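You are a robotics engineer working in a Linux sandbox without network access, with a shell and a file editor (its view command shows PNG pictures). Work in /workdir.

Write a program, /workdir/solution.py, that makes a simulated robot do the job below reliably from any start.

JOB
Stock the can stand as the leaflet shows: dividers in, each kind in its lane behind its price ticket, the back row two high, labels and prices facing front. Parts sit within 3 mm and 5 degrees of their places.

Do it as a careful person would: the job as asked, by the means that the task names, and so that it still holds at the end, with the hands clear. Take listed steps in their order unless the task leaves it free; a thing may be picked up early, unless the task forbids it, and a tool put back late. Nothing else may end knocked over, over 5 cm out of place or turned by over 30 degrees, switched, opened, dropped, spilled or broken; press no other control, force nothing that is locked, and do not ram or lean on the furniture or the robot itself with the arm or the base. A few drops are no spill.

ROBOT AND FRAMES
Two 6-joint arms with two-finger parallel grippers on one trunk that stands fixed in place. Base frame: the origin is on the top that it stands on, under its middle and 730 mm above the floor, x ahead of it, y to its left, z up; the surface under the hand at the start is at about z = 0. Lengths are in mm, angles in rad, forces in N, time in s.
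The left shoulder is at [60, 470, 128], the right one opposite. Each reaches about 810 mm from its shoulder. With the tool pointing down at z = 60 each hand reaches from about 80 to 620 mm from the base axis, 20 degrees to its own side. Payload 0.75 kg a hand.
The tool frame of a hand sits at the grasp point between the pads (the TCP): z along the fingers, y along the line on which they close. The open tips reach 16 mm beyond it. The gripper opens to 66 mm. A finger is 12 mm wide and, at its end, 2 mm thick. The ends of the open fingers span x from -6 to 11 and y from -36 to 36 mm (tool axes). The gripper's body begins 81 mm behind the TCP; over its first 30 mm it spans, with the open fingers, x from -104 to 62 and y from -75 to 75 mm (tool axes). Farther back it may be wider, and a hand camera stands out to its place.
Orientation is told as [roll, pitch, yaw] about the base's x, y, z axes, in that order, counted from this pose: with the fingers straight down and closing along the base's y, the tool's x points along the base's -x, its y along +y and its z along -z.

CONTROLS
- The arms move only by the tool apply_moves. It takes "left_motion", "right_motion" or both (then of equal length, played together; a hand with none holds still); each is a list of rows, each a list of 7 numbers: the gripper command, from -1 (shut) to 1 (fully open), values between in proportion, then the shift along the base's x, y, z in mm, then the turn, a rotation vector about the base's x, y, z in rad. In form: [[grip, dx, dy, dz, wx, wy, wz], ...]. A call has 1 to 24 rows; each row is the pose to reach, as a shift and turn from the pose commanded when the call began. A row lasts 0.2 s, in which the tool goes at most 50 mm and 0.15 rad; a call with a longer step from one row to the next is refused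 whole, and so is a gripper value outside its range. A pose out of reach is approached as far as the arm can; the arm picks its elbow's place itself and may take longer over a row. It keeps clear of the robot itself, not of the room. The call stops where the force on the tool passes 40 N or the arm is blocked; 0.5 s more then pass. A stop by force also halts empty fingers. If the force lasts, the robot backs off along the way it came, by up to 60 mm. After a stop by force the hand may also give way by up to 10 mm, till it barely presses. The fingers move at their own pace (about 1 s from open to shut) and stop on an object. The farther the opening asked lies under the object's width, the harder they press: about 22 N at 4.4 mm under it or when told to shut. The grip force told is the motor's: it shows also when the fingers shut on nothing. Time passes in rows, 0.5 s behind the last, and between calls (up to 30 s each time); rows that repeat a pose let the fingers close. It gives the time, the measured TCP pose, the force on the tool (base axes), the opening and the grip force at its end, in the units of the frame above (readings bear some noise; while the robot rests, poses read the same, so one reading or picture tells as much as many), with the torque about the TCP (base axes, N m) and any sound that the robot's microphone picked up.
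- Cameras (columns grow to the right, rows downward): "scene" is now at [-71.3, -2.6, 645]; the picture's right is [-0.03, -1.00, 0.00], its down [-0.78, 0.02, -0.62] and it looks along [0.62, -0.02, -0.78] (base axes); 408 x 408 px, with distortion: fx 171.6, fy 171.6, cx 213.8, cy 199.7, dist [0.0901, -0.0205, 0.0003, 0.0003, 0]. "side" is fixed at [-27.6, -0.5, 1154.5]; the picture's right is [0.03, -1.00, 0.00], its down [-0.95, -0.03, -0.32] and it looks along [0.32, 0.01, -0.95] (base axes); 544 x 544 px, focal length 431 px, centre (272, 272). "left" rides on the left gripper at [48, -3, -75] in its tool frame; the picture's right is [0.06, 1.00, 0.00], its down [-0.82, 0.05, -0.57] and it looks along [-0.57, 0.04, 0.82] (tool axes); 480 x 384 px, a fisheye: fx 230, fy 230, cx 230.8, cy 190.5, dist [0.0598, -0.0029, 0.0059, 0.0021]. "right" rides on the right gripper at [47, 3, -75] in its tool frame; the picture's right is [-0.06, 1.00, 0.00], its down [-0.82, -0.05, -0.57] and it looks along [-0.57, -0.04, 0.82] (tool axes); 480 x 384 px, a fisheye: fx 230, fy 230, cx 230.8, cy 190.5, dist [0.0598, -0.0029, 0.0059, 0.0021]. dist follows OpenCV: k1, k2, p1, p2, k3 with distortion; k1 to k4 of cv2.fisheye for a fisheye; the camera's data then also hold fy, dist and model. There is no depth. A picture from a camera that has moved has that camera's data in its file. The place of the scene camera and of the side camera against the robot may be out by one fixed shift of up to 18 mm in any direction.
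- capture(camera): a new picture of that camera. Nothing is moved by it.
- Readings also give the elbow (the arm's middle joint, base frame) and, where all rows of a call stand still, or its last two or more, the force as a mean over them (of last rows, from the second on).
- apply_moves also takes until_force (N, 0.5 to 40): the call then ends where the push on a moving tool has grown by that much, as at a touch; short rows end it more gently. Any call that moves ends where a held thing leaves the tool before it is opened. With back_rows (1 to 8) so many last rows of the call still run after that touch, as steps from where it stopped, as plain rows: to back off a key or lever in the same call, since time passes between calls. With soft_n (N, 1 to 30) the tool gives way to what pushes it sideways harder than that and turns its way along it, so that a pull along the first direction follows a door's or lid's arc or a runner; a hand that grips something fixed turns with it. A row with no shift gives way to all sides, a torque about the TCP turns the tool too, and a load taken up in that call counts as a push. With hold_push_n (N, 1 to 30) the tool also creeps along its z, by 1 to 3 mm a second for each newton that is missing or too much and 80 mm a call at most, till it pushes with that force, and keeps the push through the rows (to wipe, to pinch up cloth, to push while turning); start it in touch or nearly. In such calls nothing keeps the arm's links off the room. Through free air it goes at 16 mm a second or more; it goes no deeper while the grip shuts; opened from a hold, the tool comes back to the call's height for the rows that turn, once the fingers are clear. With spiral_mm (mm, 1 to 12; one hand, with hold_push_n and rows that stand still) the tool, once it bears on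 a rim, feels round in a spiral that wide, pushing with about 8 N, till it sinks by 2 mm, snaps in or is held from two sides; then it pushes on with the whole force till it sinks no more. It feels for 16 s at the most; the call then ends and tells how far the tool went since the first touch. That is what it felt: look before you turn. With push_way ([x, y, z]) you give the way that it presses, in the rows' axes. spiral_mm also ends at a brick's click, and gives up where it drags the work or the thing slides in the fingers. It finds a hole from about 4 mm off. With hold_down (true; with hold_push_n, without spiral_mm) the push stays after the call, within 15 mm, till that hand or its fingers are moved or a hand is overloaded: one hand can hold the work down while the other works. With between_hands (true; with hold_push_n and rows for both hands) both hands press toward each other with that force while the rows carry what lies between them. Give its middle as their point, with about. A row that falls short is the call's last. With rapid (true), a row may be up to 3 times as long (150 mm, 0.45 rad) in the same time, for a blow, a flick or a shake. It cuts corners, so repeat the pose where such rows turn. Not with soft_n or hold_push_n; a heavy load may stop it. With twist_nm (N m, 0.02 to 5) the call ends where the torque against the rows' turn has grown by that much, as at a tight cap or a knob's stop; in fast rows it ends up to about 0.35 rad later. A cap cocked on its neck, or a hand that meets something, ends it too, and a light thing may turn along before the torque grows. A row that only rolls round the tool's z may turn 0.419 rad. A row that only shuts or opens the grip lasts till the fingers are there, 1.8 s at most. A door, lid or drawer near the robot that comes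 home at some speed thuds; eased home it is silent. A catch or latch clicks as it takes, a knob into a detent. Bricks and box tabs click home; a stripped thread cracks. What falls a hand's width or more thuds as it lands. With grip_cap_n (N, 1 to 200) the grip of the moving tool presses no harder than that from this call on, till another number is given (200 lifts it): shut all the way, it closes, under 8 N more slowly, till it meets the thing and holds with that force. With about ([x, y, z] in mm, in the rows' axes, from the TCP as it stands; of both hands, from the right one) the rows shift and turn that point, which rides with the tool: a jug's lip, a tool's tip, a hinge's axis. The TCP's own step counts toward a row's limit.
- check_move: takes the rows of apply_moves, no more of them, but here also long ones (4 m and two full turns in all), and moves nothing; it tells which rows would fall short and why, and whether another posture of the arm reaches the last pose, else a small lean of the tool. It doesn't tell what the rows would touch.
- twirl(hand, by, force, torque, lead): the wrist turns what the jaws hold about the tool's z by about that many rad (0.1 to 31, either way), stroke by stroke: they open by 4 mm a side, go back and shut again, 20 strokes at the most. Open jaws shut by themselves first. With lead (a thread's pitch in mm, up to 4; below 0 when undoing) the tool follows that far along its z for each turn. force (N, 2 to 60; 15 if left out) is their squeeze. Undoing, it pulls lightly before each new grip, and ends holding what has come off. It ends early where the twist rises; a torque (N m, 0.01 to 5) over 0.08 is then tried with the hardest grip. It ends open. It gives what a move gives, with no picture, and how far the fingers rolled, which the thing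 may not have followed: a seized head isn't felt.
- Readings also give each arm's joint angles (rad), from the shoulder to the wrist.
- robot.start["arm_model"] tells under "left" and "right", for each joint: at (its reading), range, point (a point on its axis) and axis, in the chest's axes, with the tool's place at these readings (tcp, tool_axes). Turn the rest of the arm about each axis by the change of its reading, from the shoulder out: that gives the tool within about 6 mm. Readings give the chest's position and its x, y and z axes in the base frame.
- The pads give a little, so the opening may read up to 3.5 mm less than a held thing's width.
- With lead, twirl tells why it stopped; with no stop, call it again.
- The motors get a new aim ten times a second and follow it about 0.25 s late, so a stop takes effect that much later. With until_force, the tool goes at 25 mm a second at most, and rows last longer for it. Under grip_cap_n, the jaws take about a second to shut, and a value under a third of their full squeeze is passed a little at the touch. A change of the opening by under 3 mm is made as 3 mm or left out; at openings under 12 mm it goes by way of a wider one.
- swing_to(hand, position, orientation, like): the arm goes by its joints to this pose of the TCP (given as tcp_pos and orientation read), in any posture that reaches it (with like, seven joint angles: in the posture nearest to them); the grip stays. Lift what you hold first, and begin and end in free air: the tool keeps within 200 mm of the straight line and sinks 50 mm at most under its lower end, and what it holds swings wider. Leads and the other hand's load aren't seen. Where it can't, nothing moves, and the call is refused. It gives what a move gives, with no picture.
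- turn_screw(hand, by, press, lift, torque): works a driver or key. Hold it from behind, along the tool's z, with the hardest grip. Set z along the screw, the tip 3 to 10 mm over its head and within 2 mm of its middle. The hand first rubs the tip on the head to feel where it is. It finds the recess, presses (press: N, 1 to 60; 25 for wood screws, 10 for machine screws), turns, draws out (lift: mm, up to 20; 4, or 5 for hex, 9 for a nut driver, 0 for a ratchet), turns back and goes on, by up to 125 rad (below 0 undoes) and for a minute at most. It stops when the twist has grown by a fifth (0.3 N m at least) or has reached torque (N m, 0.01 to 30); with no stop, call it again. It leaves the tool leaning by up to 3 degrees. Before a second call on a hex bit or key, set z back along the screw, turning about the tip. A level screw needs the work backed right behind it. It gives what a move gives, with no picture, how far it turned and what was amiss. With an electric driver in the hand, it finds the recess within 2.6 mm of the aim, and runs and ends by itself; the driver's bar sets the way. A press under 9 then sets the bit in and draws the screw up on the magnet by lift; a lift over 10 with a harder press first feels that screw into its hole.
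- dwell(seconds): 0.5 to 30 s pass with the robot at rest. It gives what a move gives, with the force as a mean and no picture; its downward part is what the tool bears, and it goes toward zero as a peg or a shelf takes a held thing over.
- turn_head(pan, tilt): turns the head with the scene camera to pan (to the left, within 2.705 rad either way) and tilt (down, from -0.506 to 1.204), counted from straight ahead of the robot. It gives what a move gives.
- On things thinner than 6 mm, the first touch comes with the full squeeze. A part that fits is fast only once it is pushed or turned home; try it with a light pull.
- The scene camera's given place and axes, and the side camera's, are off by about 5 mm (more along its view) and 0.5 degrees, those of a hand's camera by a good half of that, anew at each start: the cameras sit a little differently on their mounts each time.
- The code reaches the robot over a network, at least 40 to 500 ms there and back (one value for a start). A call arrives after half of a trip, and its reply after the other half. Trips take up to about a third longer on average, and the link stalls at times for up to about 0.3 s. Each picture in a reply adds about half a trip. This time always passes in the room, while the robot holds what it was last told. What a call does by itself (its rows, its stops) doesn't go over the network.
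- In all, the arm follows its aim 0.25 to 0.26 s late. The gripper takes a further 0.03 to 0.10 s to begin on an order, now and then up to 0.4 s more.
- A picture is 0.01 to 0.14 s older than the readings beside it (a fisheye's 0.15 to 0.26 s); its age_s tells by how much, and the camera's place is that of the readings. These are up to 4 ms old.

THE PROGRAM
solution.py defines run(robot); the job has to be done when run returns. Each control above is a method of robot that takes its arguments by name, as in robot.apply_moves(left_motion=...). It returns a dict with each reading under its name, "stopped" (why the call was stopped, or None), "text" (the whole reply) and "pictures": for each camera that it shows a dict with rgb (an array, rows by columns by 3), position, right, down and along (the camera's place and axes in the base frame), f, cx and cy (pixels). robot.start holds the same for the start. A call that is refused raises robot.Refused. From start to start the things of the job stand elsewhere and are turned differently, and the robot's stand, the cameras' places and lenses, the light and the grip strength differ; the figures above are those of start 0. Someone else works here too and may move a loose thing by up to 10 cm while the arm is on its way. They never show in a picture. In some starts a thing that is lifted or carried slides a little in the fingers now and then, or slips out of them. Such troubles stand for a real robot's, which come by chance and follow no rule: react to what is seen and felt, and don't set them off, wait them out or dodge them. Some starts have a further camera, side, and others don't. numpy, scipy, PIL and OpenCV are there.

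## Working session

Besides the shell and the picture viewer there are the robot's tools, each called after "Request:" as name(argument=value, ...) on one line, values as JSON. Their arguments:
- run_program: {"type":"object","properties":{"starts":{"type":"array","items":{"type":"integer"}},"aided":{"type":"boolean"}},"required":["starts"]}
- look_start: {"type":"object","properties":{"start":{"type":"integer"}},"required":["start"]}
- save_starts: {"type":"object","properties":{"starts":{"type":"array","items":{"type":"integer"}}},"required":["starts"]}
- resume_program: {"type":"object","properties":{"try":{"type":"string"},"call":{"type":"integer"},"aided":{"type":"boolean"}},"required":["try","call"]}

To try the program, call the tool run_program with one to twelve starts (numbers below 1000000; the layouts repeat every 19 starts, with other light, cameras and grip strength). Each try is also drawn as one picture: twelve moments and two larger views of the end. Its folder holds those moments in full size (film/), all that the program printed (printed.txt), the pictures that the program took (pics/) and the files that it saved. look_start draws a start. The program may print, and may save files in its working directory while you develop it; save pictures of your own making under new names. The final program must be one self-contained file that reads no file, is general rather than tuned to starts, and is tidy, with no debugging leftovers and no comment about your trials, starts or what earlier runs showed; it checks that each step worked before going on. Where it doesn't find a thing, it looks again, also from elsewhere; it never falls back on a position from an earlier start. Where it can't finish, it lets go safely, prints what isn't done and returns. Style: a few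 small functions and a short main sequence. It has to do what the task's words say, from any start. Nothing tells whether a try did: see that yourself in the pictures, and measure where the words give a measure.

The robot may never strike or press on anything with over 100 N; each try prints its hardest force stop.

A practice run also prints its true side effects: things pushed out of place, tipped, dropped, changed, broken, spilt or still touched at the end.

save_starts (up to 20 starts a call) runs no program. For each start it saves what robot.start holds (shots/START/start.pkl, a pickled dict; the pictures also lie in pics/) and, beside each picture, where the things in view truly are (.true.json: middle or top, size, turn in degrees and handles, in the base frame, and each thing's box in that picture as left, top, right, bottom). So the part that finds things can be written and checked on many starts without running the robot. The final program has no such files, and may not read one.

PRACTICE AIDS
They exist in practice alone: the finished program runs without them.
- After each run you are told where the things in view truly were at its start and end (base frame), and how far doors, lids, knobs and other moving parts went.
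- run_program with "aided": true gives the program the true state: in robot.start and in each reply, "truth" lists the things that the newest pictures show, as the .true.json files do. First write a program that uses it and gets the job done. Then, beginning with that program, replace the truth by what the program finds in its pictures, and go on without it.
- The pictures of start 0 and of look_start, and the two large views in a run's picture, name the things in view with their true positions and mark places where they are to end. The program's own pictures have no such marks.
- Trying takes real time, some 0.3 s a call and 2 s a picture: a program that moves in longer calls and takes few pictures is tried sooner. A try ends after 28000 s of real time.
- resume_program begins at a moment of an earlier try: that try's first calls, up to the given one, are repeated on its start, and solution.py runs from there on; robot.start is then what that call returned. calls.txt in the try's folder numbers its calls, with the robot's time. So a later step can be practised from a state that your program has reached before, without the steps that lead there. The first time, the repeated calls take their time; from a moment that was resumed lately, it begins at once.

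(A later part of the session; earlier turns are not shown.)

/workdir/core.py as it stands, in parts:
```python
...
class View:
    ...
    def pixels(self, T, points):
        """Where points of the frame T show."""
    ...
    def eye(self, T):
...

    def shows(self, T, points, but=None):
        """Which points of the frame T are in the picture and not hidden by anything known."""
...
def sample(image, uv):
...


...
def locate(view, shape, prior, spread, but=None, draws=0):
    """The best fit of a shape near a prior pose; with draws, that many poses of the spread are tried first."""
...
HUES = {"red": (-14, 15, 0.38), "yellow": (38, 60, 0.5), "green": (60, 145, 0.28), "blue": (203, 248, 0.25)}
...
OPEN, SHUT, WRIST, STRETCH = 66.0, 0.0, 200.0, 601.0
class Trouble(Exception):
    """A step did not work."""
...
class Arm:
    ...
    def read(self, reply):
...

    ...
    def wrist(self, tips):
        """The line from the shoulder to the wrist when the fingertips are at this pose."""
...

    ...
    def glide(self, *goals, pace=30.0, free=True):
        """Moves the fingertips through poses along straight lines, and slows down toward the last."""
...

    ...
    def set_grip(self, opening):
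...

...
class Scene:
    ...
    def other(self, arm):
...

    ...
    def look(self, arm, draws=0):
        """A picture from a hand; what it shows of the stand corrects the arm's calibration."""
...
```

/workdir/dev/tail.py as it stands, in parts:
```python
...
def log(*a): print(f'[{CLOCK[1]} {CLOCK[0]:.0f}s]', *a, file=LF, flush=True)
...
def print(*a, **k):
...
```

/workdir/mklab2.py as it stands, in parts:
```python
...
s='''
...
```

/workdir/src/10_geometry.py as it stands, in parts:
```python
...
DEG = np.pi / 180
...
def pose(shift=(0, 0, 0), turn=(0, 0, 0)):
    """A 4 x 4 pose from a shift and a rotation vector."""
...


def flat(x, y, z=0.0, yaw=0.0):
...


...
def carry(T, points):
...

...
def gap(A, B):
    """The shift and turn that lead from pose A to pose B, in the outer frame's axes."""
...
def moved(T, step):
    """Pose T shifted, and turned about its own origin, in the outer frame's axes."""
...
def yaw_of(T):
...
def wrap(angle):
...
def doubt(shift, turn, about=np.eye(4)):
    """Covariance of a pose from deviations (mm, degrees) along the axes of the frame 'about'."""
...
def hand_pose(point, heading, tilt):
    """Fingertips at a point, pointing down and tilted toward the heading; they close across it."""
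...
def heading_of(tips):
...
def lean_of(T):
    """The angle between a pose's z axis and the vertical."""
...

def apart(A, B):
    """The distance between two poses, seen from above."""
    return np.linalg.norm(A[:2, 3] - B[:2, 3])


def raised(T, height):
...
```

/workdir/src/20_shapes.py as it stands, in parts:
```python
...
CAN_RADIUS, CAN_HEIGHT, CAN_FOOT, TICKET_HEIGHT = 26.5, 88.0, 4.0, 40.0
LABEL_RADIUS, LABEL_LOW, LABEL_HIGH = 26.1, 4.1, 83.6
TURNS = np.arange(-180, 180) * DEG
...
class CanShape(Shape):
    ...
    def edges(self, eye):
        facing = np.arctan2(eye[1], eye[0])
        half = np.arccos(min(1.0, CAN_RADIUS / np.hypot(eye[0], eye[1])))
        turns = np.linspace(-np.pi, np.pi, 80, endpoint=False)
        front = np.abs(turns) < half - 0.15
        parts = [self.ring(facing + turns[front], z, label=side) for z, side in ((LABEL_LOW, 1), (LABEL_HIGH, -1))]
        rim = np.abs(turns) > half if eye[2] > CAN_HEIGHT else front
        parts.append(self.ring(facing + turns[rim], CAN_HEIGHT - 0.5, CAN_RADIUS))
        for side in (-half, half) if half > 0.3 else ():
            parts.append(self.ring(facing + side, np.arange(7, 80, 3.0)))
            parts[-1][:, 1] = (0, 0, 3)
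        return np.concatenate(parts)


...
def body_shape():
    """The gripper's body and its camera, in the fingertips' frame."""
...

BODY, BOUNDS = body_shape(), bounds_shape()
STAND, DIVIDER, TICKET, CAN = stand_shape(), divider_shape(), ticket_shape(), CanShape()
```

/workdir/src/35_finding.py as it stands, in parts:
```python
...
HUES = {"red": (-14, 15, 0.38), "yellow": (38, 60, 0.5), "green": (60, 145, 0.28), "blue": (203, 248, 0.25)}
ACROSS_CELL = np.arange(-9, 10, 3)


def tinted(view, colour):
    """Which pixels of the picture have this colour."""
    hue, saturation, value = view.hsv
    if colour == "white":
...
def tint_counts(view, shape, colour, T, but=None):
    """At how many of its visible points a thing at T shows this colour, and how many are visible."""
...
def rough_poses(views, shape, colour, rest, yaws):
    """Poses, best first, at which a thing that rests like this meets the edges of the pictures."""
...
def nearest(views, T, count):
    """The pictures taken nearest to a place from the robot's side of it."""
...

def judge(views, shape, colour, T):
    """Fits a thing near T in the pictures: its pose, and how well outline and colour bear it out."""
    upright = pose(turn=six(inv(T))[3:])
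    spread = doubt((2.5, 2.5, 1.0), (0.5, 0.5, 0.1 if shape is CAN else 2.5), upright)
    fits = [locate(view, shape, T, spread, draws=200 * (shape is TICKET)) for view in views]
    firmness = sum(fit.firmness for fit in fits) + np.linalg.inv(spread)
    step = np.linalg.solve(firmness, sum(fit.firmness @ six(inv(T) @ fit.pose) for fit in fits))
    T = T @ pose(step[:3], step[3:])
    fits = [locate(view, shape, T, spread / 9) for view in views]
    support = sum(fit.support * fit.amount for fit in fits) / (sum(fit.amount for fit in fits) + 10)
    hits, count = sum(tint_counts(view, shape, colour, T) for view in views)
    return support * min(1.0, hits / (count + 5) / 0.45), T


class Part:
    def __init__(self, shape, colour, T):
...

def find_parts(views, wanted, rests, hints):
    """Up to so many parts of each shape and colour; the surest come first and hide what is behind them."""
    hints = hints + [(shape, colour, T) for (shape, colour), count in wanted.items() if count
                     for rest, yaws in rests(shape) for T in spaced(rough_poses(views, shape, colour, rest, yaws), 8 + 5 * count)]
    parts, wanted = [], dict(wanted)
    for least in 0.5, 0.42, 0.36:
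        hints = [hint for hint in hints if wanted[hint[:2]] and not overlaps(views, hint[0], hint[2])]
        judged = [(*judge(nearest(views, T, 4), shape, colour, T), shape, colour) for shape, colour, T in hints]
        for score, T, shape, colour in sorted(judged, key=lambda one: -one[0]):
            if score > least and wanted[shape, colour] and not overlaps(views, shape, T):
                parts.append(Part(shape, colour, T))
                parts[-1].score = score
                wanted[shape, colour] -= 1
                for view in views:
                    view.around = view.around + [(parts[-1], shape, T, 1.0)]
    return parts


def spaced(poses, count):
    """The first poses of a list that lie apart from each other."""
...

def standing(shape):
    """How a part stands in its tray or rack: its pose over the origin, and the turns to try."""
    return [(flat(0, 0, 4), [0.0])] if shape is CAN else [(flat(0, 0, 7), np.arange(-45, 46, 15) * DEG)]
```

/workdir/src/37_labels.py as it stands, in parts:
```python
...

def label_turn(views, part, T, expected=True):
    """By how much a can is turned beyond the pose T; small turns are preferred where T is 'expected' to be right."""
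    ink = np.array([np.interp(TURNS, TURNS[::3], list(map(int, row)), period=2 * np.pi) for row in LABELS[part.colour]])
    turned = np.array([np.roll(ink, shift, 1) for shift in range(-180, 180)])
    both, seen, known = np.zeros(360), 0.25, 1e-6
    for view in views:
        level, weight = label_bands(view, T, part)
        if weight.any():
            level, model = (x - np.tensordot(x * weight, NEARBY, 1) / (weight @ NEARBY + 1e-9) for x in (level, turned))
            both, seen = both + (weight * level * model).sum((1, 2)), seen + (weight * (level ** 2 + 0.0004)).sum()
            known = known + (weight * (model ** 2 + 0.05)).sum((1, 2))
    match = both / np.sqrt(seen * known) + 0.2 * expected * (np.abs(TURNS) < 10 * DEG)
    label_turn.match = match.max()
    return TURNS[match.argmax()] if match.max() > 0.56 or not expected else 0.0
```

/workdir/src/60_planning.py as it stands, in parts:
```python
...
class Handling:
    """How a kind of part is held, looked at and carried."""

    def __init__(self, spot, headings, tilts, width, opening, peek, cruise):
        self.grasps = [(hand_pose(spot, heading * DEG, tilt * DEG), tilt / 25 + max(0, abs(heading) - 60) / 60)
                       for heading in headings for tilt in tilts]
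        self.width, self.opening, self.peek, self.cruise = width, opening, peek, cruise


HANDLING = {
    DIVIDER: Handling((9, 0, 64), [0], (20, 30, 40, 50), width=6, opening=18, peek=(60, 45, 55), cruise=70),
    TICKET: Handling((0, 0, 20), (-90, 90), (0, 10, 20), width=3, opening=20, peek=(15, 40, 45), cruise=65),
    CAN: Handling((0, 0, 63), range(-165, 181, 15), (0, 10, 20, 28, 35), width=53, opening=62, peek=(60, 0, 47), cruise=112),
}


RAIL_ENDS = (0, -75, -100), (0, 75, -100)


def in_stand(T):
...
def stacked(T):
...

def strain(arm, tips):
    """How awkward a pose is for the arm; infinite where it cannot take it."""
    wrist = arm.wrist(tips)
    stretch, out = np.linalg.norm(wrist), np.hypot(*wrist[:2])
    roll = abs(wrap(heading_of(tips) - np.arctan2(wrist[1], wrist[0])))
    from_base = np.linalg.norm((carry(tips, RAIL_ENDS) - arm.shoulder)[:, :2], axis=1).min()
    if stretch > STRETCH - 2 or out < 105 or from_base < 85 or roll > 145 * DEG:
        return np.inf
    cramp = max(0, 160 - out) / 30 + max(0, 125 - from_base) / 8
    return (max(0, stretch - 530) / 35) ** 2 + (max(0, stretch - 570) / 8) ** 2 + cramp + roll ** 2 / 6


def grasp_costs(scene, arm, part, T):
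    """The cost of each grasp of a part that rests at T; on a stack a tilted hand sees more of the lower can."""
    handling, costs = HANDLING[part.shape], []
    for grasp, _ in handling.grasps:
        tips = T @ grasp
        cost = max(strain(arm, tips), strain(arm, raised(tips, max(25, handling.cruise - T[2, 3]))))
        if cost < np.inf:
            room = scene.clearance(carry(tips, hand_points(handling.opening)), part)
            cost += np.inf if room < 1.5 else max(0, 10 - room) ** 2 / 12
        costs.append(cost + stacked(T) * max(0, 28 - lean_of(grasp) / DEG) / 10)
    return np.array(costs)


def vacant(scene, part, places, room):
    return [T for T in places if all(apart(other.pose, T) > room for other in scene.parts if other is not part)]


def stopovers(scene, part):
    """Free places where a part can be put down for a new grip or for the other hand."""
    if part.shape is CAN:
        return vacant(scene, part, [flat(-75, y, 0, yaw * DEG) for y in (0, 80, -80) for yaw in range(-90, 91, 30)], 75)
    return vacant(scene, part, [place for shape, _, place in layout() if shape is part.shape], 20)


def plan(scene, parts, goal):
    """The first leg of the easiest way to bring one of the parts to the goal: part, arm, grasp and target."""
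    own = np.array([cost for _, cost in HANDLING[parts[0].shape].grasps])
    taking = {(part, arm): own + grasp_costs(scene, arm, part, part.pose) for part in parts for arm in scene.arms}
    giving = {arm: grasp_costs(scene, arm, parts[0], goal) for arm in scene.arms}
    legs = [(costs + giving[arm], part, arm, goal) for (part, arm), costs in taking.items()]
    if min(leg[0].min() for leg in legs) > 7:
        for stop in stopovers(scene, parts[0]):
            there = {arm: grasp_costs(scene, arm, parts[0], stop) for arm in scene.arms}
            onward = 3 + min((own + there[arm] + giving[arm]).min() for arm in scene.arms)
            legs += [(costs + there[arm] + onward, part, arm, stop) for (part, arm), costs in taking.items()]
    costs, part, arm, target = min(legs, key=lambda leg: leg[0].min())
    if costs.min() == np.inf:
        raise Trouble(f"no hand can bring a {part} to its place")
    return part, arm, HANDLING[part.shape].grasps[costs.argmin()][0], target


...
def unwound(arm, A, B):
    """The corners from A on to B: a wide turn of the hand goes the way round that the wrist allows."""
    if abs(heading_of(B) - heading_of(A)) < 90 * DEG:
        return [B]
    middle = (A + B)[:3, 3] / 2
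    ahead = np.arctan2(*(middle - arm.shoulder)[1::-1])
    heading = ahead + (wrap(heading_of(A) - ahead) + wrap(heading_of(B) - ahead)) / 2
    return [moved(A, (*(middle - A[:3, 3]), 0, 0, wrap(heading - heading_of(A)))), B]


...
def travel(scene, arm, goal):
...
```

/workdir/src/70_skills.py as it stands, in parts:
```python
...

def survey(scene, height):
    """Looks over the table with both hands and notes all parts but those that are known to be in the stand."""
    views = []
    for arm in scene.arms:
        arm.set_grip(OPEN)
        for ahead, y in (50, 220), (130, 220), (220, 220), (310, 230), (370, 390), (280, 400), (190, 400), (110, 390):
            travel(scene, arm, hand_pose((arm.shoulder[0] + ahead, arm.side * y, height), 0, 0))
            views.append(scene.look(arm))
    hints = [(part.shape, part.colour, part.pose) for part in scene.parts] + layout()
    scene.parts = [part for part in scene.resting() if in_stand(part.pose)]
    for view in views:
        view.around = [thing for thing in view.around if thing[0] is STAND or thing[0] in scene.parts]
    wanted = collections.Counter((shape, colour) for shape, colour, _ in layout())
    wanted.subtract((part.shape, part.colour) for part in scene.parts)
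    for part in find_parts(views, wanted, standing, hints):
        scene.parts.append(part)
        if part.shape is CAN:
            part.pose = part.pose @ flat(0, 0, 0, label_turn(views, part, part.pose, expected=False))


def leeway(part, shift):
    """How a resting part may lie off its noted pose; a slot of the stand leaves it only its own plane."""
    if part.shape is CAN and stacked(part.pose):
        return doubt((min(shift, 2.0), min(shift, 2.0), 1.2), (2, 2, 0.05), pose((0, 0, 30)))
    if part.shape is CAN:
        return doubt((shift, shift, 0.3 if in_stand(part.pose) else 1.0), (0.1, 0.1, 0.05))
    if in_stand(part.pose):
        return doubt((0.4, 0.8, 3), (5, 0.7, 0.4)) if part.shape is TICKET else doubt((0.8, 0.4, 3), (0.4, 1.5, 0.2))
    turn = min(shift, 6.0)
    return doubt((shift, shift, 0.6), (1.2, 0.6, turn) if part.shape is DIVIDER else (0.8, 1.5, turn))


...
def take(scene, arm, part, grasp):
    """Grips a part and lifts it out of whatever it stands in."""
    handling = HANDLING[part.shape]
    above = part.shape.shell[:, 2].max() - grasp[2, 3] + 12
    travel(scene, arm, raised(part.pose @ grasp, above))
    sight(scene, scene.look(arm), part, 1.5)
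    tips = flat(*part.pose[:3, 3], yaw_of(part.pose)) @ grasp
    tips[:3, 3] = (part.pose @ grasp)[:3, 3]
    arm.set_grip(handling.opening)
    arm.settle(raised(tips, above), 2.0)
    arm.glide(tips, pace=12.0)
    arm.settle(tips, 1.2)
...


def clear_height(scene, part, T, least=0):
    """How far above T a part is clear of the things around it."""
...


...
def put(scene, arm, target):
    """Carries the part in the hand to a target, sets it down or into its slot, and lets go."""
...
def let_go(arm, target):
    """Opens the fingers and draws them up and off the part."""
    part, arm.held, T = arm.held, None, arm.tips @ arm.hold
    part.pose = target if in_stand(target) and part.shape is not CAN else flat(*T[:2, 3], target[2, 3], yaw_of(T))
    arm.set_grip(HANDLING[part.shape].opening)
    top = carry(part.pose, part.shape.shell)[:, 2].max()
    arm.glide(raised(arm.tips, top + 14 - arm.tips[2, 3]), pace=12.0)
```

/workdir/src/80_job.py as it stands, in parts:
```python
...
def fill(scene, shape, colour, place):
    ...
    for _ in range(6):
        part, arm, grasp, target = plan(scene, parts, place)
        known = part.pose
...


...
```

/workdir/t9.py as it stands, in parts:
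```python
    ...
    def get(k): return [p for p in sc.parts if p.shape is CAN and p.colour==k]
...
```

View /workdir/v/a.png

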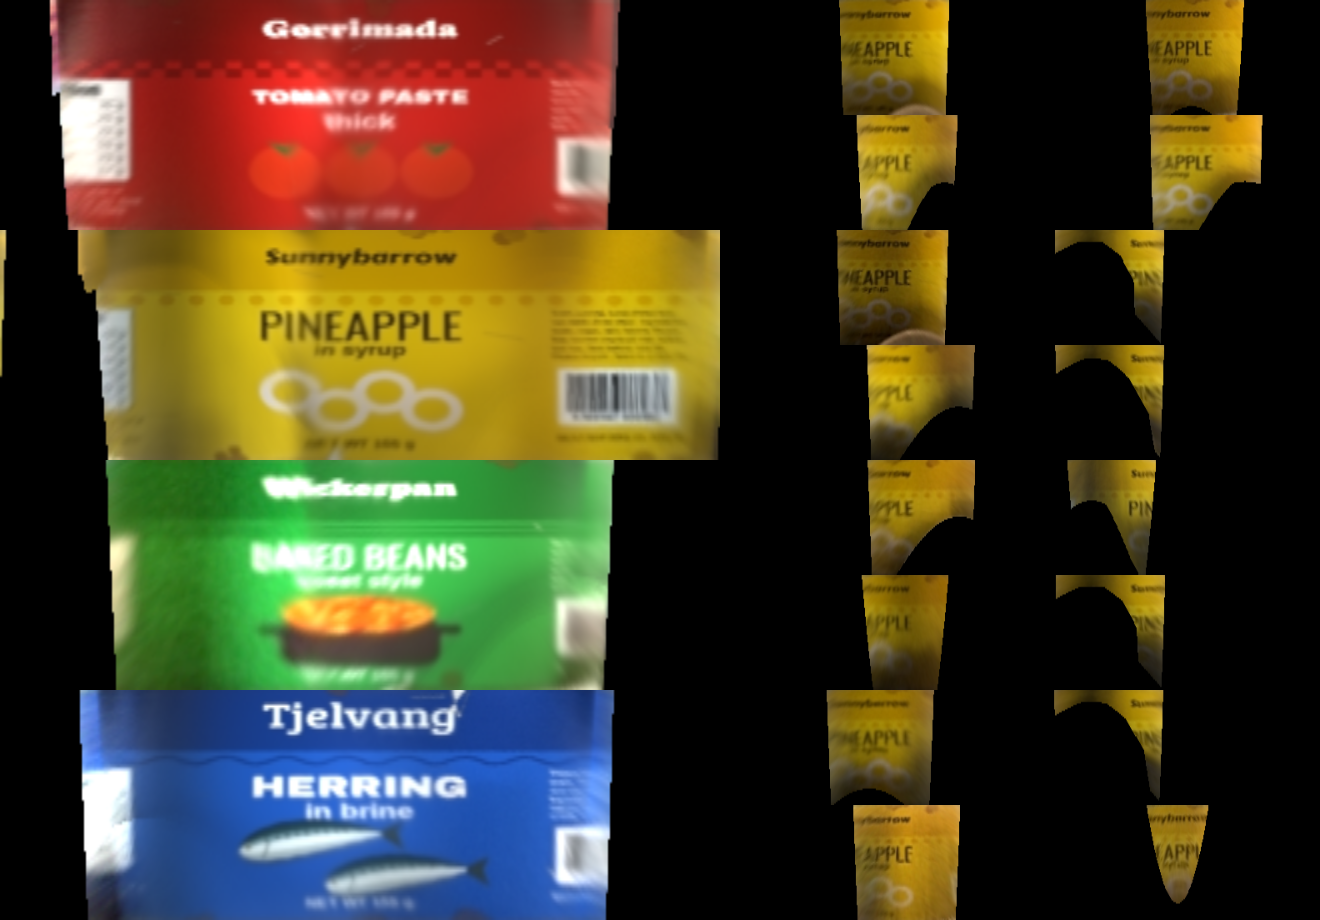

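```bash
cd /workdir && cat > t79.py <<'E'
from t49 import *
def step(o,fl,up,lo):
    t=o['tones'].astype(np.float32); s=o['seen']
    if fl: t=t[::-1]; s=s[::-1]
    ok=s[up[1]-6]&s[lo[0]-6]&(o['facing']>.35)
    return (t[up[0]-6:up[1]-5].mean(0)-t[lo[0]-6:lo[1]-5].mean(0))[ok]
for c in HUES:
    d=[o for o in D if o['colour']==c and (o['seen'].all(0)*(o['facing']>.35)).sum()>50]
    P=np.median([np.median(o['tones'].astype(np.float32)[:,o['seen'].all(0)&(o['facing']>.35)],1) for o in d],0)
    print(c,len(d)); print((100*(P-P[49])).round().astype(int)[46:66].T)
    for up,lo in ((62,65),(54,56)),((62,64),(56,57)):
        A=np.array([np.median(step(o,0,up,lo),0) for o in d]); B=np.array([np.median(step(o,1,up,lo),0) for o in d])
        print('  true',100*np.median(A,0),100*A.std(0),'flip',100*np.median(B,0),100*B.std(0),'dark wins %.2f'%np.mean(A[:,0]<B[:,0]),'redder wins %.2f'%np.mean(A[:,1]>B[:,1]))
E
python3 t79.py
```

```text
red 396
[[ 10   7   3   0  -2  -6  -8  -9  -9 -10 -13 -15 -15 -15 -15 -13 -10  -5  -2  -3]
 [-13  -9  -3   0   2   3   3   3   2   2   1   0  -1  -2  -3  -4  -7 -10 -17 -19]
 [  7   5   2   0  -1  -2  -2  -2  -2  -2  -1  -1   0   0   1   2   4   6   9  10]]
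  true [-14.3  -3.1   1.1] [3.7 4.9 2.8] flip [-0.7 -2.6 -0.6] [4.7 2.3 2.2] dark wins 0.96 redder wins 0.51
  true [-9.2 -4.1  2. ] [2.8 3.1 1.8] flip [-0.9 -1.7 -0.5] [3.6 1.8 1.6] dark wins 0.94 redder wins 0.38
yellow 471
[[ -1   0  -2   0   5   5   2   0   1   4   0  -5  -7  -7  -7  -7  -7  -7  -7  -9]
 [  0   0   0   0   0   0   1   2   1   2   2   4   4   4   4   4   4   4   4   4]
 [  6   6   4   0  -4 -10 -13 -15 -14 -13 -16 -21 -21 -21 -21 -21 -21 -20 -16  -6]]
  true [ -5.5   3.6 -12.8] [4.9 0.6 7.5] flip [-1.8 -0.6 11.5] [9.  0.7 8.7] dark wins 0.55 redder wins 1.00
  true [-8.7  3.1 -9.8] [4.3 0.6 5.1] flip [-1.  -0.5  8.2] [7.2 0.6 6.2] dark wins 0.60 redder wins 1.00
green 151
[[ 14  11   6   0  -4 -11 -13 -12 -14 -12 -15 -20 -21 -21 -20 -18 -15 -11  -1  11]
 [ 11   8   4   0  -4  -5  -5  -4  -5  -4  -4  -4  -3  -2  -1  -1   1   4   8  19]
 [  1   1   0   0  -1  -1  -1  -1  -1  -1  -1  -1  -1  -1   0   0   0   1   2   2]]
  true [-19.4  -2.8  -0.7] [5.5 4.3 1.4] flip [-13.8   1.4   1.8] [9.1 3.9 8.2] dark wins 0.73 redder wins 0.15
  true [-11.3   0.1   0. ] [3.3 2.5 1. ] flip [-12.1   0.8   2.1] [8.2 3.5 7.3] dark wins 0.43 redder wins 0.42
blue 537
[[ 28  20   8   0  -2  -4  -7  -9  -8  -7 -12 -19 -21 -21 -21 -21 -20 -17 -13 -11]
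 [ 14  11   5   0  -3  -4  -5  -5  -5  -4  -4  -2  -1   0   1   2   3   6  10  11]
 [-22 -17  -7   0   4   6   7   7   7   7   6   6   5   4   3   2   0  -4 -11 -13]]
  true [-19.1  -0.4   3.7] [7.7 5.1 6.5] flip [-14.6  -0.4   3.8] [19.8  5.5 12. ] dark wins 0.55 redder wins 0.52
  true [-13.2   2.9  -1.3] [4.  3.7 4.4] flip [-27.2  -1.7   6.4] [19.6  5.4 11.3] dark wins 0.39 redder wins 0.64
```

```bash
cd /workdir && cat > t79.py <<'E'
from t49 import *
def step(o,fl,up,lo):
    t=o['tones'].astype(np.float32); s=o['seen']
    if fl: t=t[::-1]; s=s[::-1]
    ok=s[up[1]-6]&s[lo[0]-6]&(o['facing']>.35)
    return (t[up[0]-6:up[1]-5].mean(0)-t[lo[0]-6:lo[1]-5].mean(0))[ok]
for c in HUES:
    d=[o for o in D if o['colour']==c and (o['seen'].all(0)*(o['facing']>.35)).sum()>50]
    for up,lo in ((62,65),(56,57)),((63,65),(57,57)),((62,66),(42,44)):
        A=[step(o,0,up,lo) for o in d]; B=[step(o,1,up,lo) for o in d]; e=np.median(np.concatenate(A),0); o=''
        for sig in (.06,.02,.06),(.05,.03,.05),(.05,.05,.05):
            f=lambda x: np.exp(-.5*(((x-e)/sig)**2).sum(1)).mean()
            E=np.array([f(a)-f(b) for a,b in zip(A,B)]); o+=' | wins %.3f p5 %.2f p50 %.2f'%((E>0).mean(),*np.percentile(E,(5,50)))
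        print(c.ljust(6),up,lo,100*e,o)
E
python3 t79.py
```

```text
red    (62, 65) (56, 57) [-9.1 -4.1  2.1]  | wins 0.871 p5 -0.09 p50 0.25 | wins 0.871 p5 -0.13 p50 0.32 | wins 0.861 p5 -0.21 p50 0.39
red    (63, 65) (57, 57) [-7.9 -4.6  2.4]  | wins 0.856 p5 -0.11 p50 0.25 | wins 0.874 p5 -0.14 p50 0.29 | wins 0.866 p5 -0.20 p50 0.32
red    (62, 66) (42, 44) [-13.9  -4.4   2.2]  | wins 0.866 p5 -0.05 p50 0.15 | wins 0.889 p5 -0.08 p50 0.23 | wins 0.889 p5 -0.14 p50 0.33
yellow (62, 65) (56, 57) [-9.3  3.2 -9.1]  | wins 0.987 p5 0.13 p50 0.41 | wins 0.981 p5 0.07 p50 0.33 | wins 0.977 p5 0.06 p50 0.33
yellow (63, 65) (57, 57) [-10.3   3.4  -8.3]  | wins 0.992 p5 0.12 p50 0.40 | wins 0.987 p5 0.06 p50 0.33 | wins 0.983 p5 0.05 p50 0.33
yellow (62, 66) (42, 44) [ -4.3   3.8 -14.5]  | wins 0.992 p5 0.03 p50 0.22 | wins 0.987 p5 0.01 p50 0.16 | wins 0.987 p5 0.01 p50 0.16
green  (62, 65) (56, 57) [-11.3   0.   -0. ]  | wins 0.980 p5 0.06 p50 0.47 | wins 0.980 p5 0.15 p50 0.54 | wins 0.980 p5 0.23 p50 0.61
green  (63, 65) (57, 57) [-9.9  0.9  0.2]  | wins 0.980 p5 0.09 p50 0.49 | wins 0.980 p5 0.19 p50 0.56 | wins 0.980 p5 0.28 p50 0.61
green  (62, 66) (42, 44) [-21.1  -5.2  -0.7]  | wins 0.947 p5 0.00 p50 0.07 | wins 0.987 p5 0.01 p50 0.13 | wins 0.987 p5 0.03 p50 0.21
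blue   (62, 65) (56, 57) [-14.2   3.5  -1.7]  | wins 0.823 p5 -0.10 p50 0.36 | wins 0.831 p5 -0.15 p50 0.46 | wins 0.844 p5 -0.19 p50 0.55
blue   (63, 65) (57, 57) [-14.7   4.3  -2.4]  | wins 0.896 p5 -0.02 p50 0.38 | wins 0.896 p5 -0.04 p50 0.45 | wins 0.914 p5 -0.06 p50 0.53
blue   (62, 66) (42, 44) [-17.1  -0.4   3.4]  | wins 0.752 p5 -0.04 p50 0.02 | wins 0.845 p5 -0.03 p50 0.03 | wins 0.899 p5 -0.02 p50 0.07
```

```bash
cd /workdir && cat > t79.py <<'E'
from t49 import *
def busy(o,fl,zs,lag):
    t=o['tones'].astype(np.float32); s=o['seen']
    ok=s[zs[0]-6]&s[zs[1]-6]&s[::-1][zs[0]-6]&s[::-1][zs[1]-6]&(o['facing']>.35); ok=ok&np.roll(ok,lag)
    if fl: t=t[::-1]
    t=t[zs[0]-6:zs[1]-5]
    return np.linalg.norm(t-np.roll(t,lag,1),axis=2)[:,ok].mean()
for c in HUES:
    d=[o for o in D if o['colour']==c and (o['seen'].all(0)*(o['facing']>.35)).sum()>80]; o=''
    for zs in (61,65),(62,66),(60,64):
        for lag in 8,20:
            E=np.array([np.log(busy(x,1,zs,lag)/busy(x,0,zs,lag)) for x in d]); o+=' | %.3f p5 %.2f p50 %.2f'%((E>0).mean(),*np.percentile(E,(5,50)))
    print(c.ljust(6),len(d),o)
E
python3 t79.py
```

```text
red    179  | 0.838 p5 -0.18 p50 0.31 | 0.927 p5 -0.08 p50 0.47 | 0.899 p5 -0.08 p50 0.45 | 0.922 p5 -0.10 p50 0.48 | 0.732 p5 -0.24 p50 0.23 | 0.922 p5 -0.06 p50 0.43
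yellow 238  | 0.987 p5 0.26 p50 1.46 | 0.979 p5 0.22 p50 1.13 | 0.987 p5 0.28 p50 1.50 | 0.992 p5 0.18 p50 1.06 | 0.987 p5 0.24 p50 1.26 | 0.975 p5 0.21 p50 1.12
green  29  | 1.000 p5 0.59 p50 1.29 | 1.000 p5 0.77 p50 1.38 | 1.000 p5 0.54 p50 1.13 | 1.000 p5 0.73 p50 1.26 | 1.000 p5 0.63 p50 1.33 | 1.000 p5 0.83 p50 1.45
blue   214  | 0.995 p5 0.20 p50 0.66 | 0.981 p5 0.25 p50 0.70 | 0.977 p5 0.08 p50 0.58 | 0.986 p5 0.18 p50 0.59 | 0.991 p5 0.23 p50 0.69 | 0.981 p5 0.30 p50 0.77
```

View /workdir/start0/pics/000_side.png

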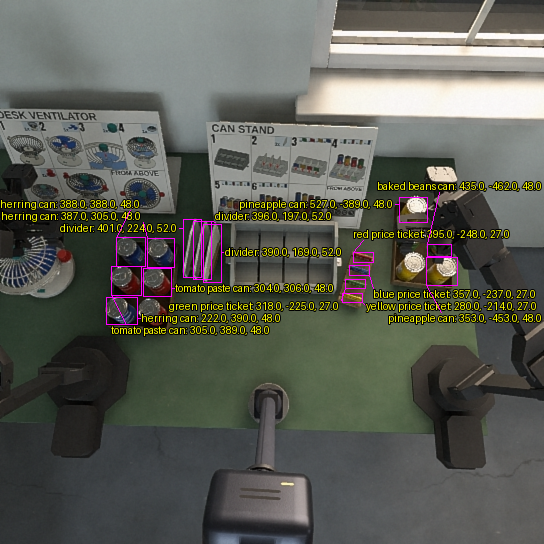

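```bash
cd /workdir && cat t9.py; ls runs/027_start9 runs/027_start9/film | head -30
```

```text
# offline dry run of the planner on all layouts
from load import *
import types,time,sys
LAY=pickle.load(open('layouts.pkl','rb'))
def mk(s):
    base,P=LAY[s]; st=pickle.load(open(f'shots/{s}/start.pkl','rb')); sc=Scene(types.SimpleNamespace(start=st)); sc.state[:2]=base[:2,3]
    sc.parts=[Part(SH[n],k,T) for n,k,T in P]
    def get(k): return [p for p in sc.parts if p.shape is CAN and p.colour==k]
    b,r,y,g=map(get,('blue','red','yellow','green'))
    def add(k,a,b_,c,yaw): sc.parts.append(Part(CAN,k,flat(*(a.pose+b_.pose-c.pose)[:3,3],yaw)))
    b.sort(key=lambda p:p.pose[0,3]); r.sort(key=lambda p:-p.pose[1,3]); y.sort(key=lambda p:p.pose[0,3]); g.sort(key=lambda p:p.pose[0,3])
    add('red',b[0],r[1],r[0],yaw_of(r[1].pose)+.3); add('yellow',y[0],y[1],g[1],yaw_of(y[0].pose)-.3); add('green',g[0],y[1],g[1],yaw_of(g[0].pose)+.3)
    return sc
if __name__=='__main__':
  for s in map(int,sys.argv[1:]) if len(sys.argv)>1 else LAY:
    sc=mk(s); out=[]; t=time.time()
    for shape,colour,place in layout():
        ch=None; o=colour[0]+shape.name[0]
        for i in range(4):
            parts=[p for p in sc.parts if (p.shape,p.colour,p.placed)==(shape,colour,False)]
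            try: part,arm,grasp,target=plan(sc,[ch] if ch else parts,place)
            except Trouble: o+=' FAIL'; part=ch or parts[0]; part.pose=place; break
            o+=':%s%.0f/%.0f'%(arm.name[0].upper(),heading_of(grasp)/DEG,np.degrees(np.arccos(-grasp[2,2])))+'/%.0f'%np.linalg.norm(arm.wrist(target@grasp)); part.pose=target; ch=part
            if target is place: break
        part.placed=True; out.append(o)
    print(s,'%.0fs'%(time.time()-t),*out)
runs/027_start9:
calls.txt
dev.pkl
dev.txt
film
film.png
pics
printed.txt
solution.py

runs/027_start9/film:
00_0s.png
01_40s.png
02_84s.png
03_165s.png
04_235s.png
05_335s.png
06_517s.png
07_716s.png
08_886s.png
09_1038s.png
10_1280s.png
11_1421s.png
```

```bash
cd /workdir && cp -r src src_bak_027 && (python3 t9.py > t9_before.txt; cut -c1-400 t9_before.txt | head -3)
```

```text
0 5s wd:L0/30/555:R0/30/461 wd:L0/30/555 wd:L0/20/517 bt:R90/20/546 yt:R90/10/520 rt:R90/0/495 gt:R90/0/439 yc:R45/35/510 rc:L-75/35/549 gc:R45/10/506 bc:L-45/20/496 yc:R15/28/513 rc:L-75/28/519 gc:R60/20/406 bc:L-60/20/436 yc:R45/35/542 rc:L-60/0/465:R60/28/523 gc:R30/28/482 bc:L-45/20/534
1 5s wd:L0/30/548:R0/30/471 wd:L0/30/548 wd:L0/20/510 bt:R90/20/556 yt:R90/10/530 rt:R90/0/505 gt:R90/0/449 yc:R60/35/518 rc:L-75/35/543 gc:R45/10/514 bc:L-45/10/528 yc:R15/35/507 rc:L-60/20/538 gc:R60/20/414 bc:L-60/20/430 yc:R75/35/559 rc:L-30/0/457:R60/28/531 gc:R30/28/490 bc:L-30/28/504
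3 7s wd:L0/30/541:R0/20/450 wd:L0/30/541 wd:L0/20/496 bt:R90/10/553 yt:R90/0/525 rt:R90/0/464 gt:R90/0/406 yc:R15/28/527 rc:L-90/35/536 gc:R60/0/501 bc:L-45/10/504 yc:R15/10/530 rc:L-60/20/528 gc:R60/20/369 bc:L60/20/520 yc:R-255/28/568 rc:L-45/0/455:R60/28/487 gc:R60/28/445 bc:L-30/0/455:L-45/28/478
```

```bash
cd /workdir && cat > ed.py <<'E'
def edit(p,*pairs):
    p='src/'+p; s=open(p).read()
    for a,b in zip(pairs[::2],pairs[1::2]):
        assert s.count(a)==1,(p,s.count(a),a[:70]); s=s.replace(a,b)
    open(p,'w').write(s)
E
python3 - <<'E'
from ed import edit
edit('10_geometry.py','''def apart(A, B):''','''def toppled(T):
    return T[2, 2] < 0.7


def apart(A, B):''')
edit('20_shapes.py','''        for side in (-half, half) if half''','''        parts.append(self.ring(facing + turns[(np.abs(turns) > half) & (eye[2] < 0)], 0.5, CAN_RADIUS - 1))
        for side in (-half, half) if half''',
'''BODY, BOUNDS = body_shape()''','''ON_ITS_SIDE = pose((-CAN_HEIGHT / 2, 0, CAN_RADIUS), (0, 90 * DEG, 0))
END_OVER_END = pose((0, 0, CAN_HEIGHT), (np.pi, 0, 0))
BODY, BOUNDS = body_shape()''')
edit('35_finding.py','''ACROSS_CELL = np.arange(-9, 10, 3)
''','''ACROSS_CELL = np.arange(-9, 10, 3)

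# How parts rest (the pose over the origin, and the turns to try): in trays and racks, or after a fall.
STANDING = {CAN: [(flat(0, 0, 4), [0.0])]} | dict.fromkeys((DIVIDER, TICKET), [(flat(0, 0, 7), np.arange(-45, 46, 15) * DEG)])
FALLEN = {CAN: [(raised(ON_ITS_SIDE, z), np.arange(0, 180, 15) * DEG) for z in (2, 20)]}
''',
'''def judge(views, shape, colour, T):''','''def judge(views, shape, colour, T, but=None):''',
'''    spread = doubt((2.5, 2.5, 1.0), (0.5, 0.5, 0.1 if shape is CAN else 2.5), upright)
    fits = [locate(view, shape, T, spread, draws=200 * (shape is TICKET)) for view in views]
''','''    spread = doubt((2.5, 2.5, 1.0), (0.5, 0.5, 0.1 if shape is CAN else 2.5), upright)
    if toppled(T):
        spread = doubt(4.0, (4.0, 4.0, 0.05), pose(shape.middle))
    fits = [locate(view, shape, T, spread, but, draws=200 * (shape is TICKET)) for view in views]
''',
'''    fits = [locate(view, shape, T, spread / 9) for view in views]''','''    fits = [locate(view, shape, T, spread / 9, but) for view in views]''',
'''tint_counts(view, shape, colour, T) for view in views)''','''tint_counts(view, shape, colour, T, but) for view in views)''',
'''def find_parts(views, wanted, rests, hints):''','''def find_parts(views, wanted, hints):''',
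'''    hints = hints + [(shape, colour, T) for (shape, colour), count in wanted.items() if count
                     for rest, yaws in rests(shape) for T in spaced(rough_poses(views, shape, colour, rest, yaws), 8 + 5 * count)]
    parts, wanted = [], dict(wanted)
    for least in 0.5, 0.42, 0.36:
''','''    parts, wanted = [], dict(wanted)
    for least, rests in (0.5, STANDING), (0.5, FALLEN), (0.42, {}), (0.36, {}):
        hints = hints + [(shape, colour, T) for (shape, colour), count in wanted.items() if count
                         for rest, yaws in rests.get(shape, [])
                         for T in spaced(rough_poses(views, shape, colour, rest, yaws), 8 + 5 * count)]
''',
'''

def standing(shape):
    """How a part stands in its tray or rack: its pose over the origin, and the turns to try."""
    return [(flat(0, 0, 4), [0.0])] if shape is CAN else [(flat(0, 0, 7), np.arange(-45, 46, 15) * DEG)]
''','')
edit('37_labels.py','''def label_turn(views, part, T, expected=True):
    """By how much a can is turned beyond the pose T; small turns are preferred where T is 'expected' to be right."""
''','''def label_match(views, part, T):
    """How well the pictures match the label of a can at T, for each turn about its axis."""
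''',
'''    match = both / np.sqrt(seen * known) + 0.2 * expected * (np.abs(TURNS) < 10 * DEG)
    label_turn.match = match.max()
    return TURNS[match.argmax()] if match.max() > 0.56 or not expected else 0.0
''','''    return both / np.sqrt(seen * known)


def label_turn(views, part, T, expected=True):
    """By how much a can is turned beyond the pose T; it takes more to overrule a pose that is 'expected'."""
    match = label_match(views, part, T) + (0.2 * (np.abs(TURNS) < 10 * DEG) if expected else 0.07 * np.cos(TURNS))
    label_turn.match = match.max()
    return TURNS[match.argmax()] if match.max() > 0.56 or not expected else 0.0


def right_way_up(views, part, T):
    """How strongly the pictures say that a can's top is the end that T takes for it, where its blank band is."""
    ring, busy = np.array([CAN.ring(TURNS, z)[:, 0] for z in (62, 64, 66)]), []
    for view in nearest(views, T, 5):
        sight = view.eye(T) - ring[1]
        seen = (sight * ring[1])[:, :2].sum(1) > 0.35 * LABEL_RADIUS * np.linalg.norm(sight, axis=1)
        seen &= view.shows(T, ring[1], part)
        tones = sample(view.tones, view.pixels(T, ring))
        busy += list(np.linalg.norm(tones - np.roll(tones, 20, 1), axis=2).mean(0)[seen & np.roll(seen, 20)])
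    return 2 * label_match(views, part, T).max() - np.log(np.mean(busy + [0.1]))
''')
edit('60_planning.py','''    def __init__(self, spot, headings, tilts, width, opening, peek, cruise):
        self.grasps = [(hand_pose(spot, heading * DEG, tilt * DEG), tilt / 25 + max(0, abs(heading) - 60) / 60)
                       for heading in headings for tilt in tilts]
        self.width, self.opening, self.peek, self.cruise = width, opening, peek, cruise


HANDLING = {
    DIVIDER: Handling((9, 0, 64), [0], (20, 30, 40, 50), width=6, opening=18, peek=(60, 45, 55), cruise=70),
    TICKET: Handling((0, 0, 20), (-90, 90), (0, 10, 20), width=3, opening=20, peek=(15, 40, 45), cruise=65),
    CAN: Handling((0, 0, 63), range(-165, 181, 15), (0, 10, 20, 28, 35), width=53, opening=62, peek=(60, 0, 47), cruise=112),
}


RAIL_ENDS = (0, -75, -100), (0, 75, -100)

''','''    def __init__(self, grasps, width, opening, cruise, peek=None):
        self.grasps, self.width, self.opening, self.cruise, self.peek = grasps, width, opening, cruise, peek


def from_above(spot, headings, tilts):
    """Grasps of a standing part, each with its cost."""
    return [(hand_pose(spot, heading * DEG, tilt * DEG), tilt / 25 + max(0, abs(heading) - 60) / 60)
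            for heading in headings for tilt in tilts]


def across_the_waist():
    """Grasps of a can on its side, each with its cost; the tilt counts from its top end."""
    return [(hand_pose(CAN.middle, roll * DEG, tilt * DEG) @ flat(0, 0, 7, flip), abs(roll) / 15)
            for roll in (-15, 0, 15) for tilt in (42, 50, 58, 75, 90, 110, 130) for flip in (0, np.pi)]


HANDLING = {
    DIVIDER: Handling(from_above((9, 0, 64), [0], (20, 30, 40, 50)), width=6, opening=18, cruise=70, peek=(60, 45, 55)),
    TICKET: Handling(from_above((0, 0, 20), (-90, 90), (0, 10, 20)), width=3, opening=20, cruise=65, peek=(15, 40, 45)),
    CAN: Handling(from_above((0, 0, 63), range(-165, 181, 15), (0, 10, 20, 28, 35)), 53, 62, 112, peek=(60, 0, 47)),
}
FALLEN_CAN = Handling(across_the_waist(), width=53, opening=OPEN, cruise=100)
RAIL_ENDS = (0, -75, -100), (0, 75, -100)


def handling_of(part):
    return FALLEN_CAN if toppled(part.pose) else HANDLING[part.shape]

''',
'''def strain(arm, tips):''','''def wrist_angles(wrist, tips):
    """How far the wrist bends and the hand rolls at a pose, given the line from the shoulder to the wrist."""
    out = np.hypot(*wrist[:2])
    slope = np.arctan2(wrist[2], out) - np.arccos(np.linalg.norm(wrist) / (STRETCH + 5))
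    forearm = np.append(np.cos(slope) * wrist[:2] / out, np.sin(slope))
    x, y, z = forearm @ tips[:3, :3]
    return np.arccos(z), abs(np.arctan2(y, -x))


def strain(arm, tips):''',
'''    cramp = max(0, 160 - out) / 30 + max(0, 125 - from_base) / 8
''','''    bend, twist = wrist_angles(wrist, tips)
    if not 0.25 < bend < 2.1 or twist > 2.9 or np.hypot(*(arm.shoulder + wrist - arm.state[:3])[:2]) < 80:
        return np.inf
    cramp = max(0, 160 - out) / 30 + max(0, 125 - from_base) / 8
    cramp += max(0, lean_of(tips) / DEG - 50) / 4 + max(0, 0.45 - bend, bend - 1.95) * 10
''',
'''    handling, costs = HANDLING[part.shape], []''','''    handling, costs = handling_of(part), []''',
'''    return [T for T in places if all(apart(other.pose, T) > room for other in scene.parts if other is not part)]
''','''    """The places whose middle is that far from the middles of all other parts."""
    others = [other.pose @ pose(other.shape.middle) for other in scene.parts if other is not part]
    return [T for T in places
            if all(apart(P, T @ pose(part.shape.middle)) > room + 22 * (int(toppled(P)) + toppled(T)) for P in others)]


def table_places(scene, part, yaws, rest=np.eye(4)):
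    """Free places for a can in front of the stand."""
    return vacant(scene, part, [flat(-75, y, 0, yaw * DEG) @ rest for y in (0, 80, -80) for yaw in yaws], 75)
''',
'''    if part.shape is CAN:
        return vacant(scene, part, [flat(-75, y, 0, yaw * DEG) for y in (0, 80, -80) for yaw in range(-90, 91, 30)], 75)
''','''    if toppled(part.pose):
        return table_places(scene, part, range(0, 360, 30), ON_ITS_SIDE)
    if part.shape is CAN:
        return table_places(scene, part, range(-90, 91, 30))
''',
'''def plan(scene, parts, goal):
    """The first leg of the easiest way to bring one of the parts to the goal: part, arm, grasp and target."""
    own = np.array([cost for _, cost in HANDLING[parts[0].shape].grasps])
''','''def plan(scene, parts, goals):
    """The first leg of the easiest way to bring one of the parts to one of the goals: part, arm, grasp and target."""
    grasps, own = zip(*handling_of(parts[0]).grasps)
''',
'''    giving = {arm: grasp_costs(scene, arm, parts[0], goal) for arm in scene.arms}
    legs = [(costs + giving[arm], part, arm, goal) for (part, arm), costs in taking.items()]
    if min(leg[0].min() for leg in legs) > 7:
''','''    giving = [(grasp_costs(scene, arm, parts[0], goal), arm, goal) for arm in scene.arms for goal in goals]
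    legs = [(taking[part, arm] + costs, part, arm, goal) for part in parts for costs, arm, goal in giving]
    if not legs:
        raise Trouble(f"there is no room for the {parts[0]}")
    if min(leg[0].min() for leg in legs) > 7:
''',
'''min((own + there[arm] + giving[arm]).min() for arm in scene.arms)''','''min((own + there[arm] + costs).min() for costs, arm, _ in giving)''',
'''HANDLING[part.shape].grasps[costs.argmin()][0], target''','''grasps[costs.argmin()], target''',
'''    if abs(heading_of(B) - heading_of(A)) < 90 * DEG:
        return [B]
''','''    steep = lean_of(A) > 38 * DEG
    if abs(heading_of(B) - heading_of(A)) < (45 if steep else 90) * DEG:
        return [B]
''',
'''    return [moved(A, (*(middle - A[:3, 3]), 0, 0, wrap(heading - heading_of(A)))), B]''','''    return [hand_pose(middle, heading, 0 if steep else lean_of(A)), B]''')
edit('70_skills.py','''        for ahead, y in (50, 220), (130, 220), (220, 220), (310, 230), (370, 390), (280, 400), (190, 400), (110, 390):
''','''        for ahead, y in LOOKOUTS:
''',
'''def survey(scene, height):''','''LOOKOUTS = (170, 120), (80, 120), (50, 220), (130, 220), (220, 220), (310, 230), (370, 390), (280, 400), (190, 400), (110, 390)


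def survey(scene, height):''',
'''    for part in find_parts(views, wanted, standing, hints):
        scene.parts.append(part)
        if part.shape is CAN:
''','''    for part in find_parts(views, wanted, hints):
        scene.parts.append(part)
        if toppled(part.pose):
            part.pose = max(part.pose, part.pose @ END_OVER_END, key=functools.partial(right_way_up, views, part))
        elif part.shape is CAN:
''',
'''    if part.shape is CAN and stacked(part.pose):''','''    if toppled(part.pose):
        return doubt((1.5, shift, shift), (3, 1.5, 0.05), pose(part.shape.middle))
    if part.shape is CAN and stacked(part.pose):''',
'''    handling = HANDLING[part.shape]
    above = part.shape.shell[:, 2].max() - grasp[2, 3] + 12
    travel(scene, arm, raised(part.pose @ grasp, above))
    sight(scene, scene.look(arm), part, 1.5)
    tips = flat(*part.pose[:3, 3], yaw_of(part.pose)) @ grasp
    tips[:3, 3] = (part.pose @ grasp)[:3, 3]
    arm.set_grip(handling.opening)
''','''    upright, above = not toppled(part.pose), top_of(part) - (part.pose @ grasp)[2, 3] + 12
    travel(scene, arm, raised(part.pose @ grasp, above))
    sight(scene, scene.look(arm), part, 1.5 if upright else 5.0)
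    tips = part.pose @ grasp
    if upright:
        tips[:3, :3] = (flat(0, 0, 0, yaw_of(part.pose)) @ grasp)[:3, :3]
    arm.set_grip(handling_of(part).opening)
''',
'''    if part.shape is CAN:
        turn = label_turn([view], part, arm.tips @ arm.hold)''','''    if part.shape is CAN and upright:
        turn = label_turn([view], part, arm.tips @ arm.hold)''',
'''def clear_height(''','''def top_of(part):
    return carry(part.pose, part.shape.shell)[:, 2].max()


def clear_height(''',
'''    part, arm.held, T = arm.held, None, arm.tips @ arm.hold
    part.pose = target if in_stand(target) and part.shape is not CAN else flat(*T[:2, 3], target[2, 3], yaw_of(T))
    arm.set_grip(HANDLING[part.shape].opening)
    top = carry(part.pose, part.shape.shell)[:, 2].max()
    arm.glide(raised(arm.tips, top + 14 - arm.tips[2, 3]), pace=12.0)
''','''    part, arm.held = arm.held, None
    opening, loose = handling_of(part).opening, part.shape is CAN or not in_stand(target)
    part.pose = moved(target, loose * gap(target, arm.tips @ arm.hold) * (1, 1, 0, 0, 0, 1))
    arm.set_grip(opening)
    arm.glide(raised(arm.tips, top_of(part) + 14 - arm.tips[2, 3]), pace=12.0)


def stand_up(scene, part):
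    """Stands a fallen can on the table; if its top end cannot be got at, it is first laid down there."""
    while toppled(part.pose):
        _, arm, grasp, target = plan(scene, [part], table_places(scene, part, range(0, 360, 30)))
        take(scene, arm, part, grasp)
        put(scene, arm, target)
''')
edit('80_job.py','plan(scene, parts, place)','plan(scene, parts, [place])')
E
sed -i 's/plan(sc,\[ch\] if ch else parts,place)/plan(sc,[ch] if ch else parts,[place])/' t9.py
./build.sh dev/m2.py && python3 t9.py > t9_after.txt; python3 - <<'E'
for a,b in zip(open('/workdir/t9_before.txt'),open('/workdir/t9_after.txt')):
    a,b=a.split(),b.split(); print(a[0],b[1],[(x,y) for x,y in zip(a[2:],b[2:]) if x!=y])
E
```

```text
0 5s []
1 5s [('yc:R15/35/507', 'yc:R15/28/523')]
3 8s []
4 12s []
5 8s []
6 12s [('bc:L-30/10/492:L-45/35/531', 'bc:L-30/10/492:L-60/35/532')]
7 12s [('bc:L-45/10/485:L-45/35/524', 'bc:L-45/10/485:L-60/35/525')]
8 7s []
9 8s [('yc:R15/35/523', 'yc:R60/28/519'), ('yc:R60/20/495', 'yc:R15/28/498')]
10 11s []
11 5s []
12 5s []
13 8s []
14 10s []
15 10s [('yc:R15/35/519', 'yc:R15/28/539')]
16 12s []
17 5s []
18 10s [('wd:L0/40/545:R0/20/471', 'wd:L0/30/500:R0/40/429'), ('yc:R15/35/527', 'yc:R15/28/546')]
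```

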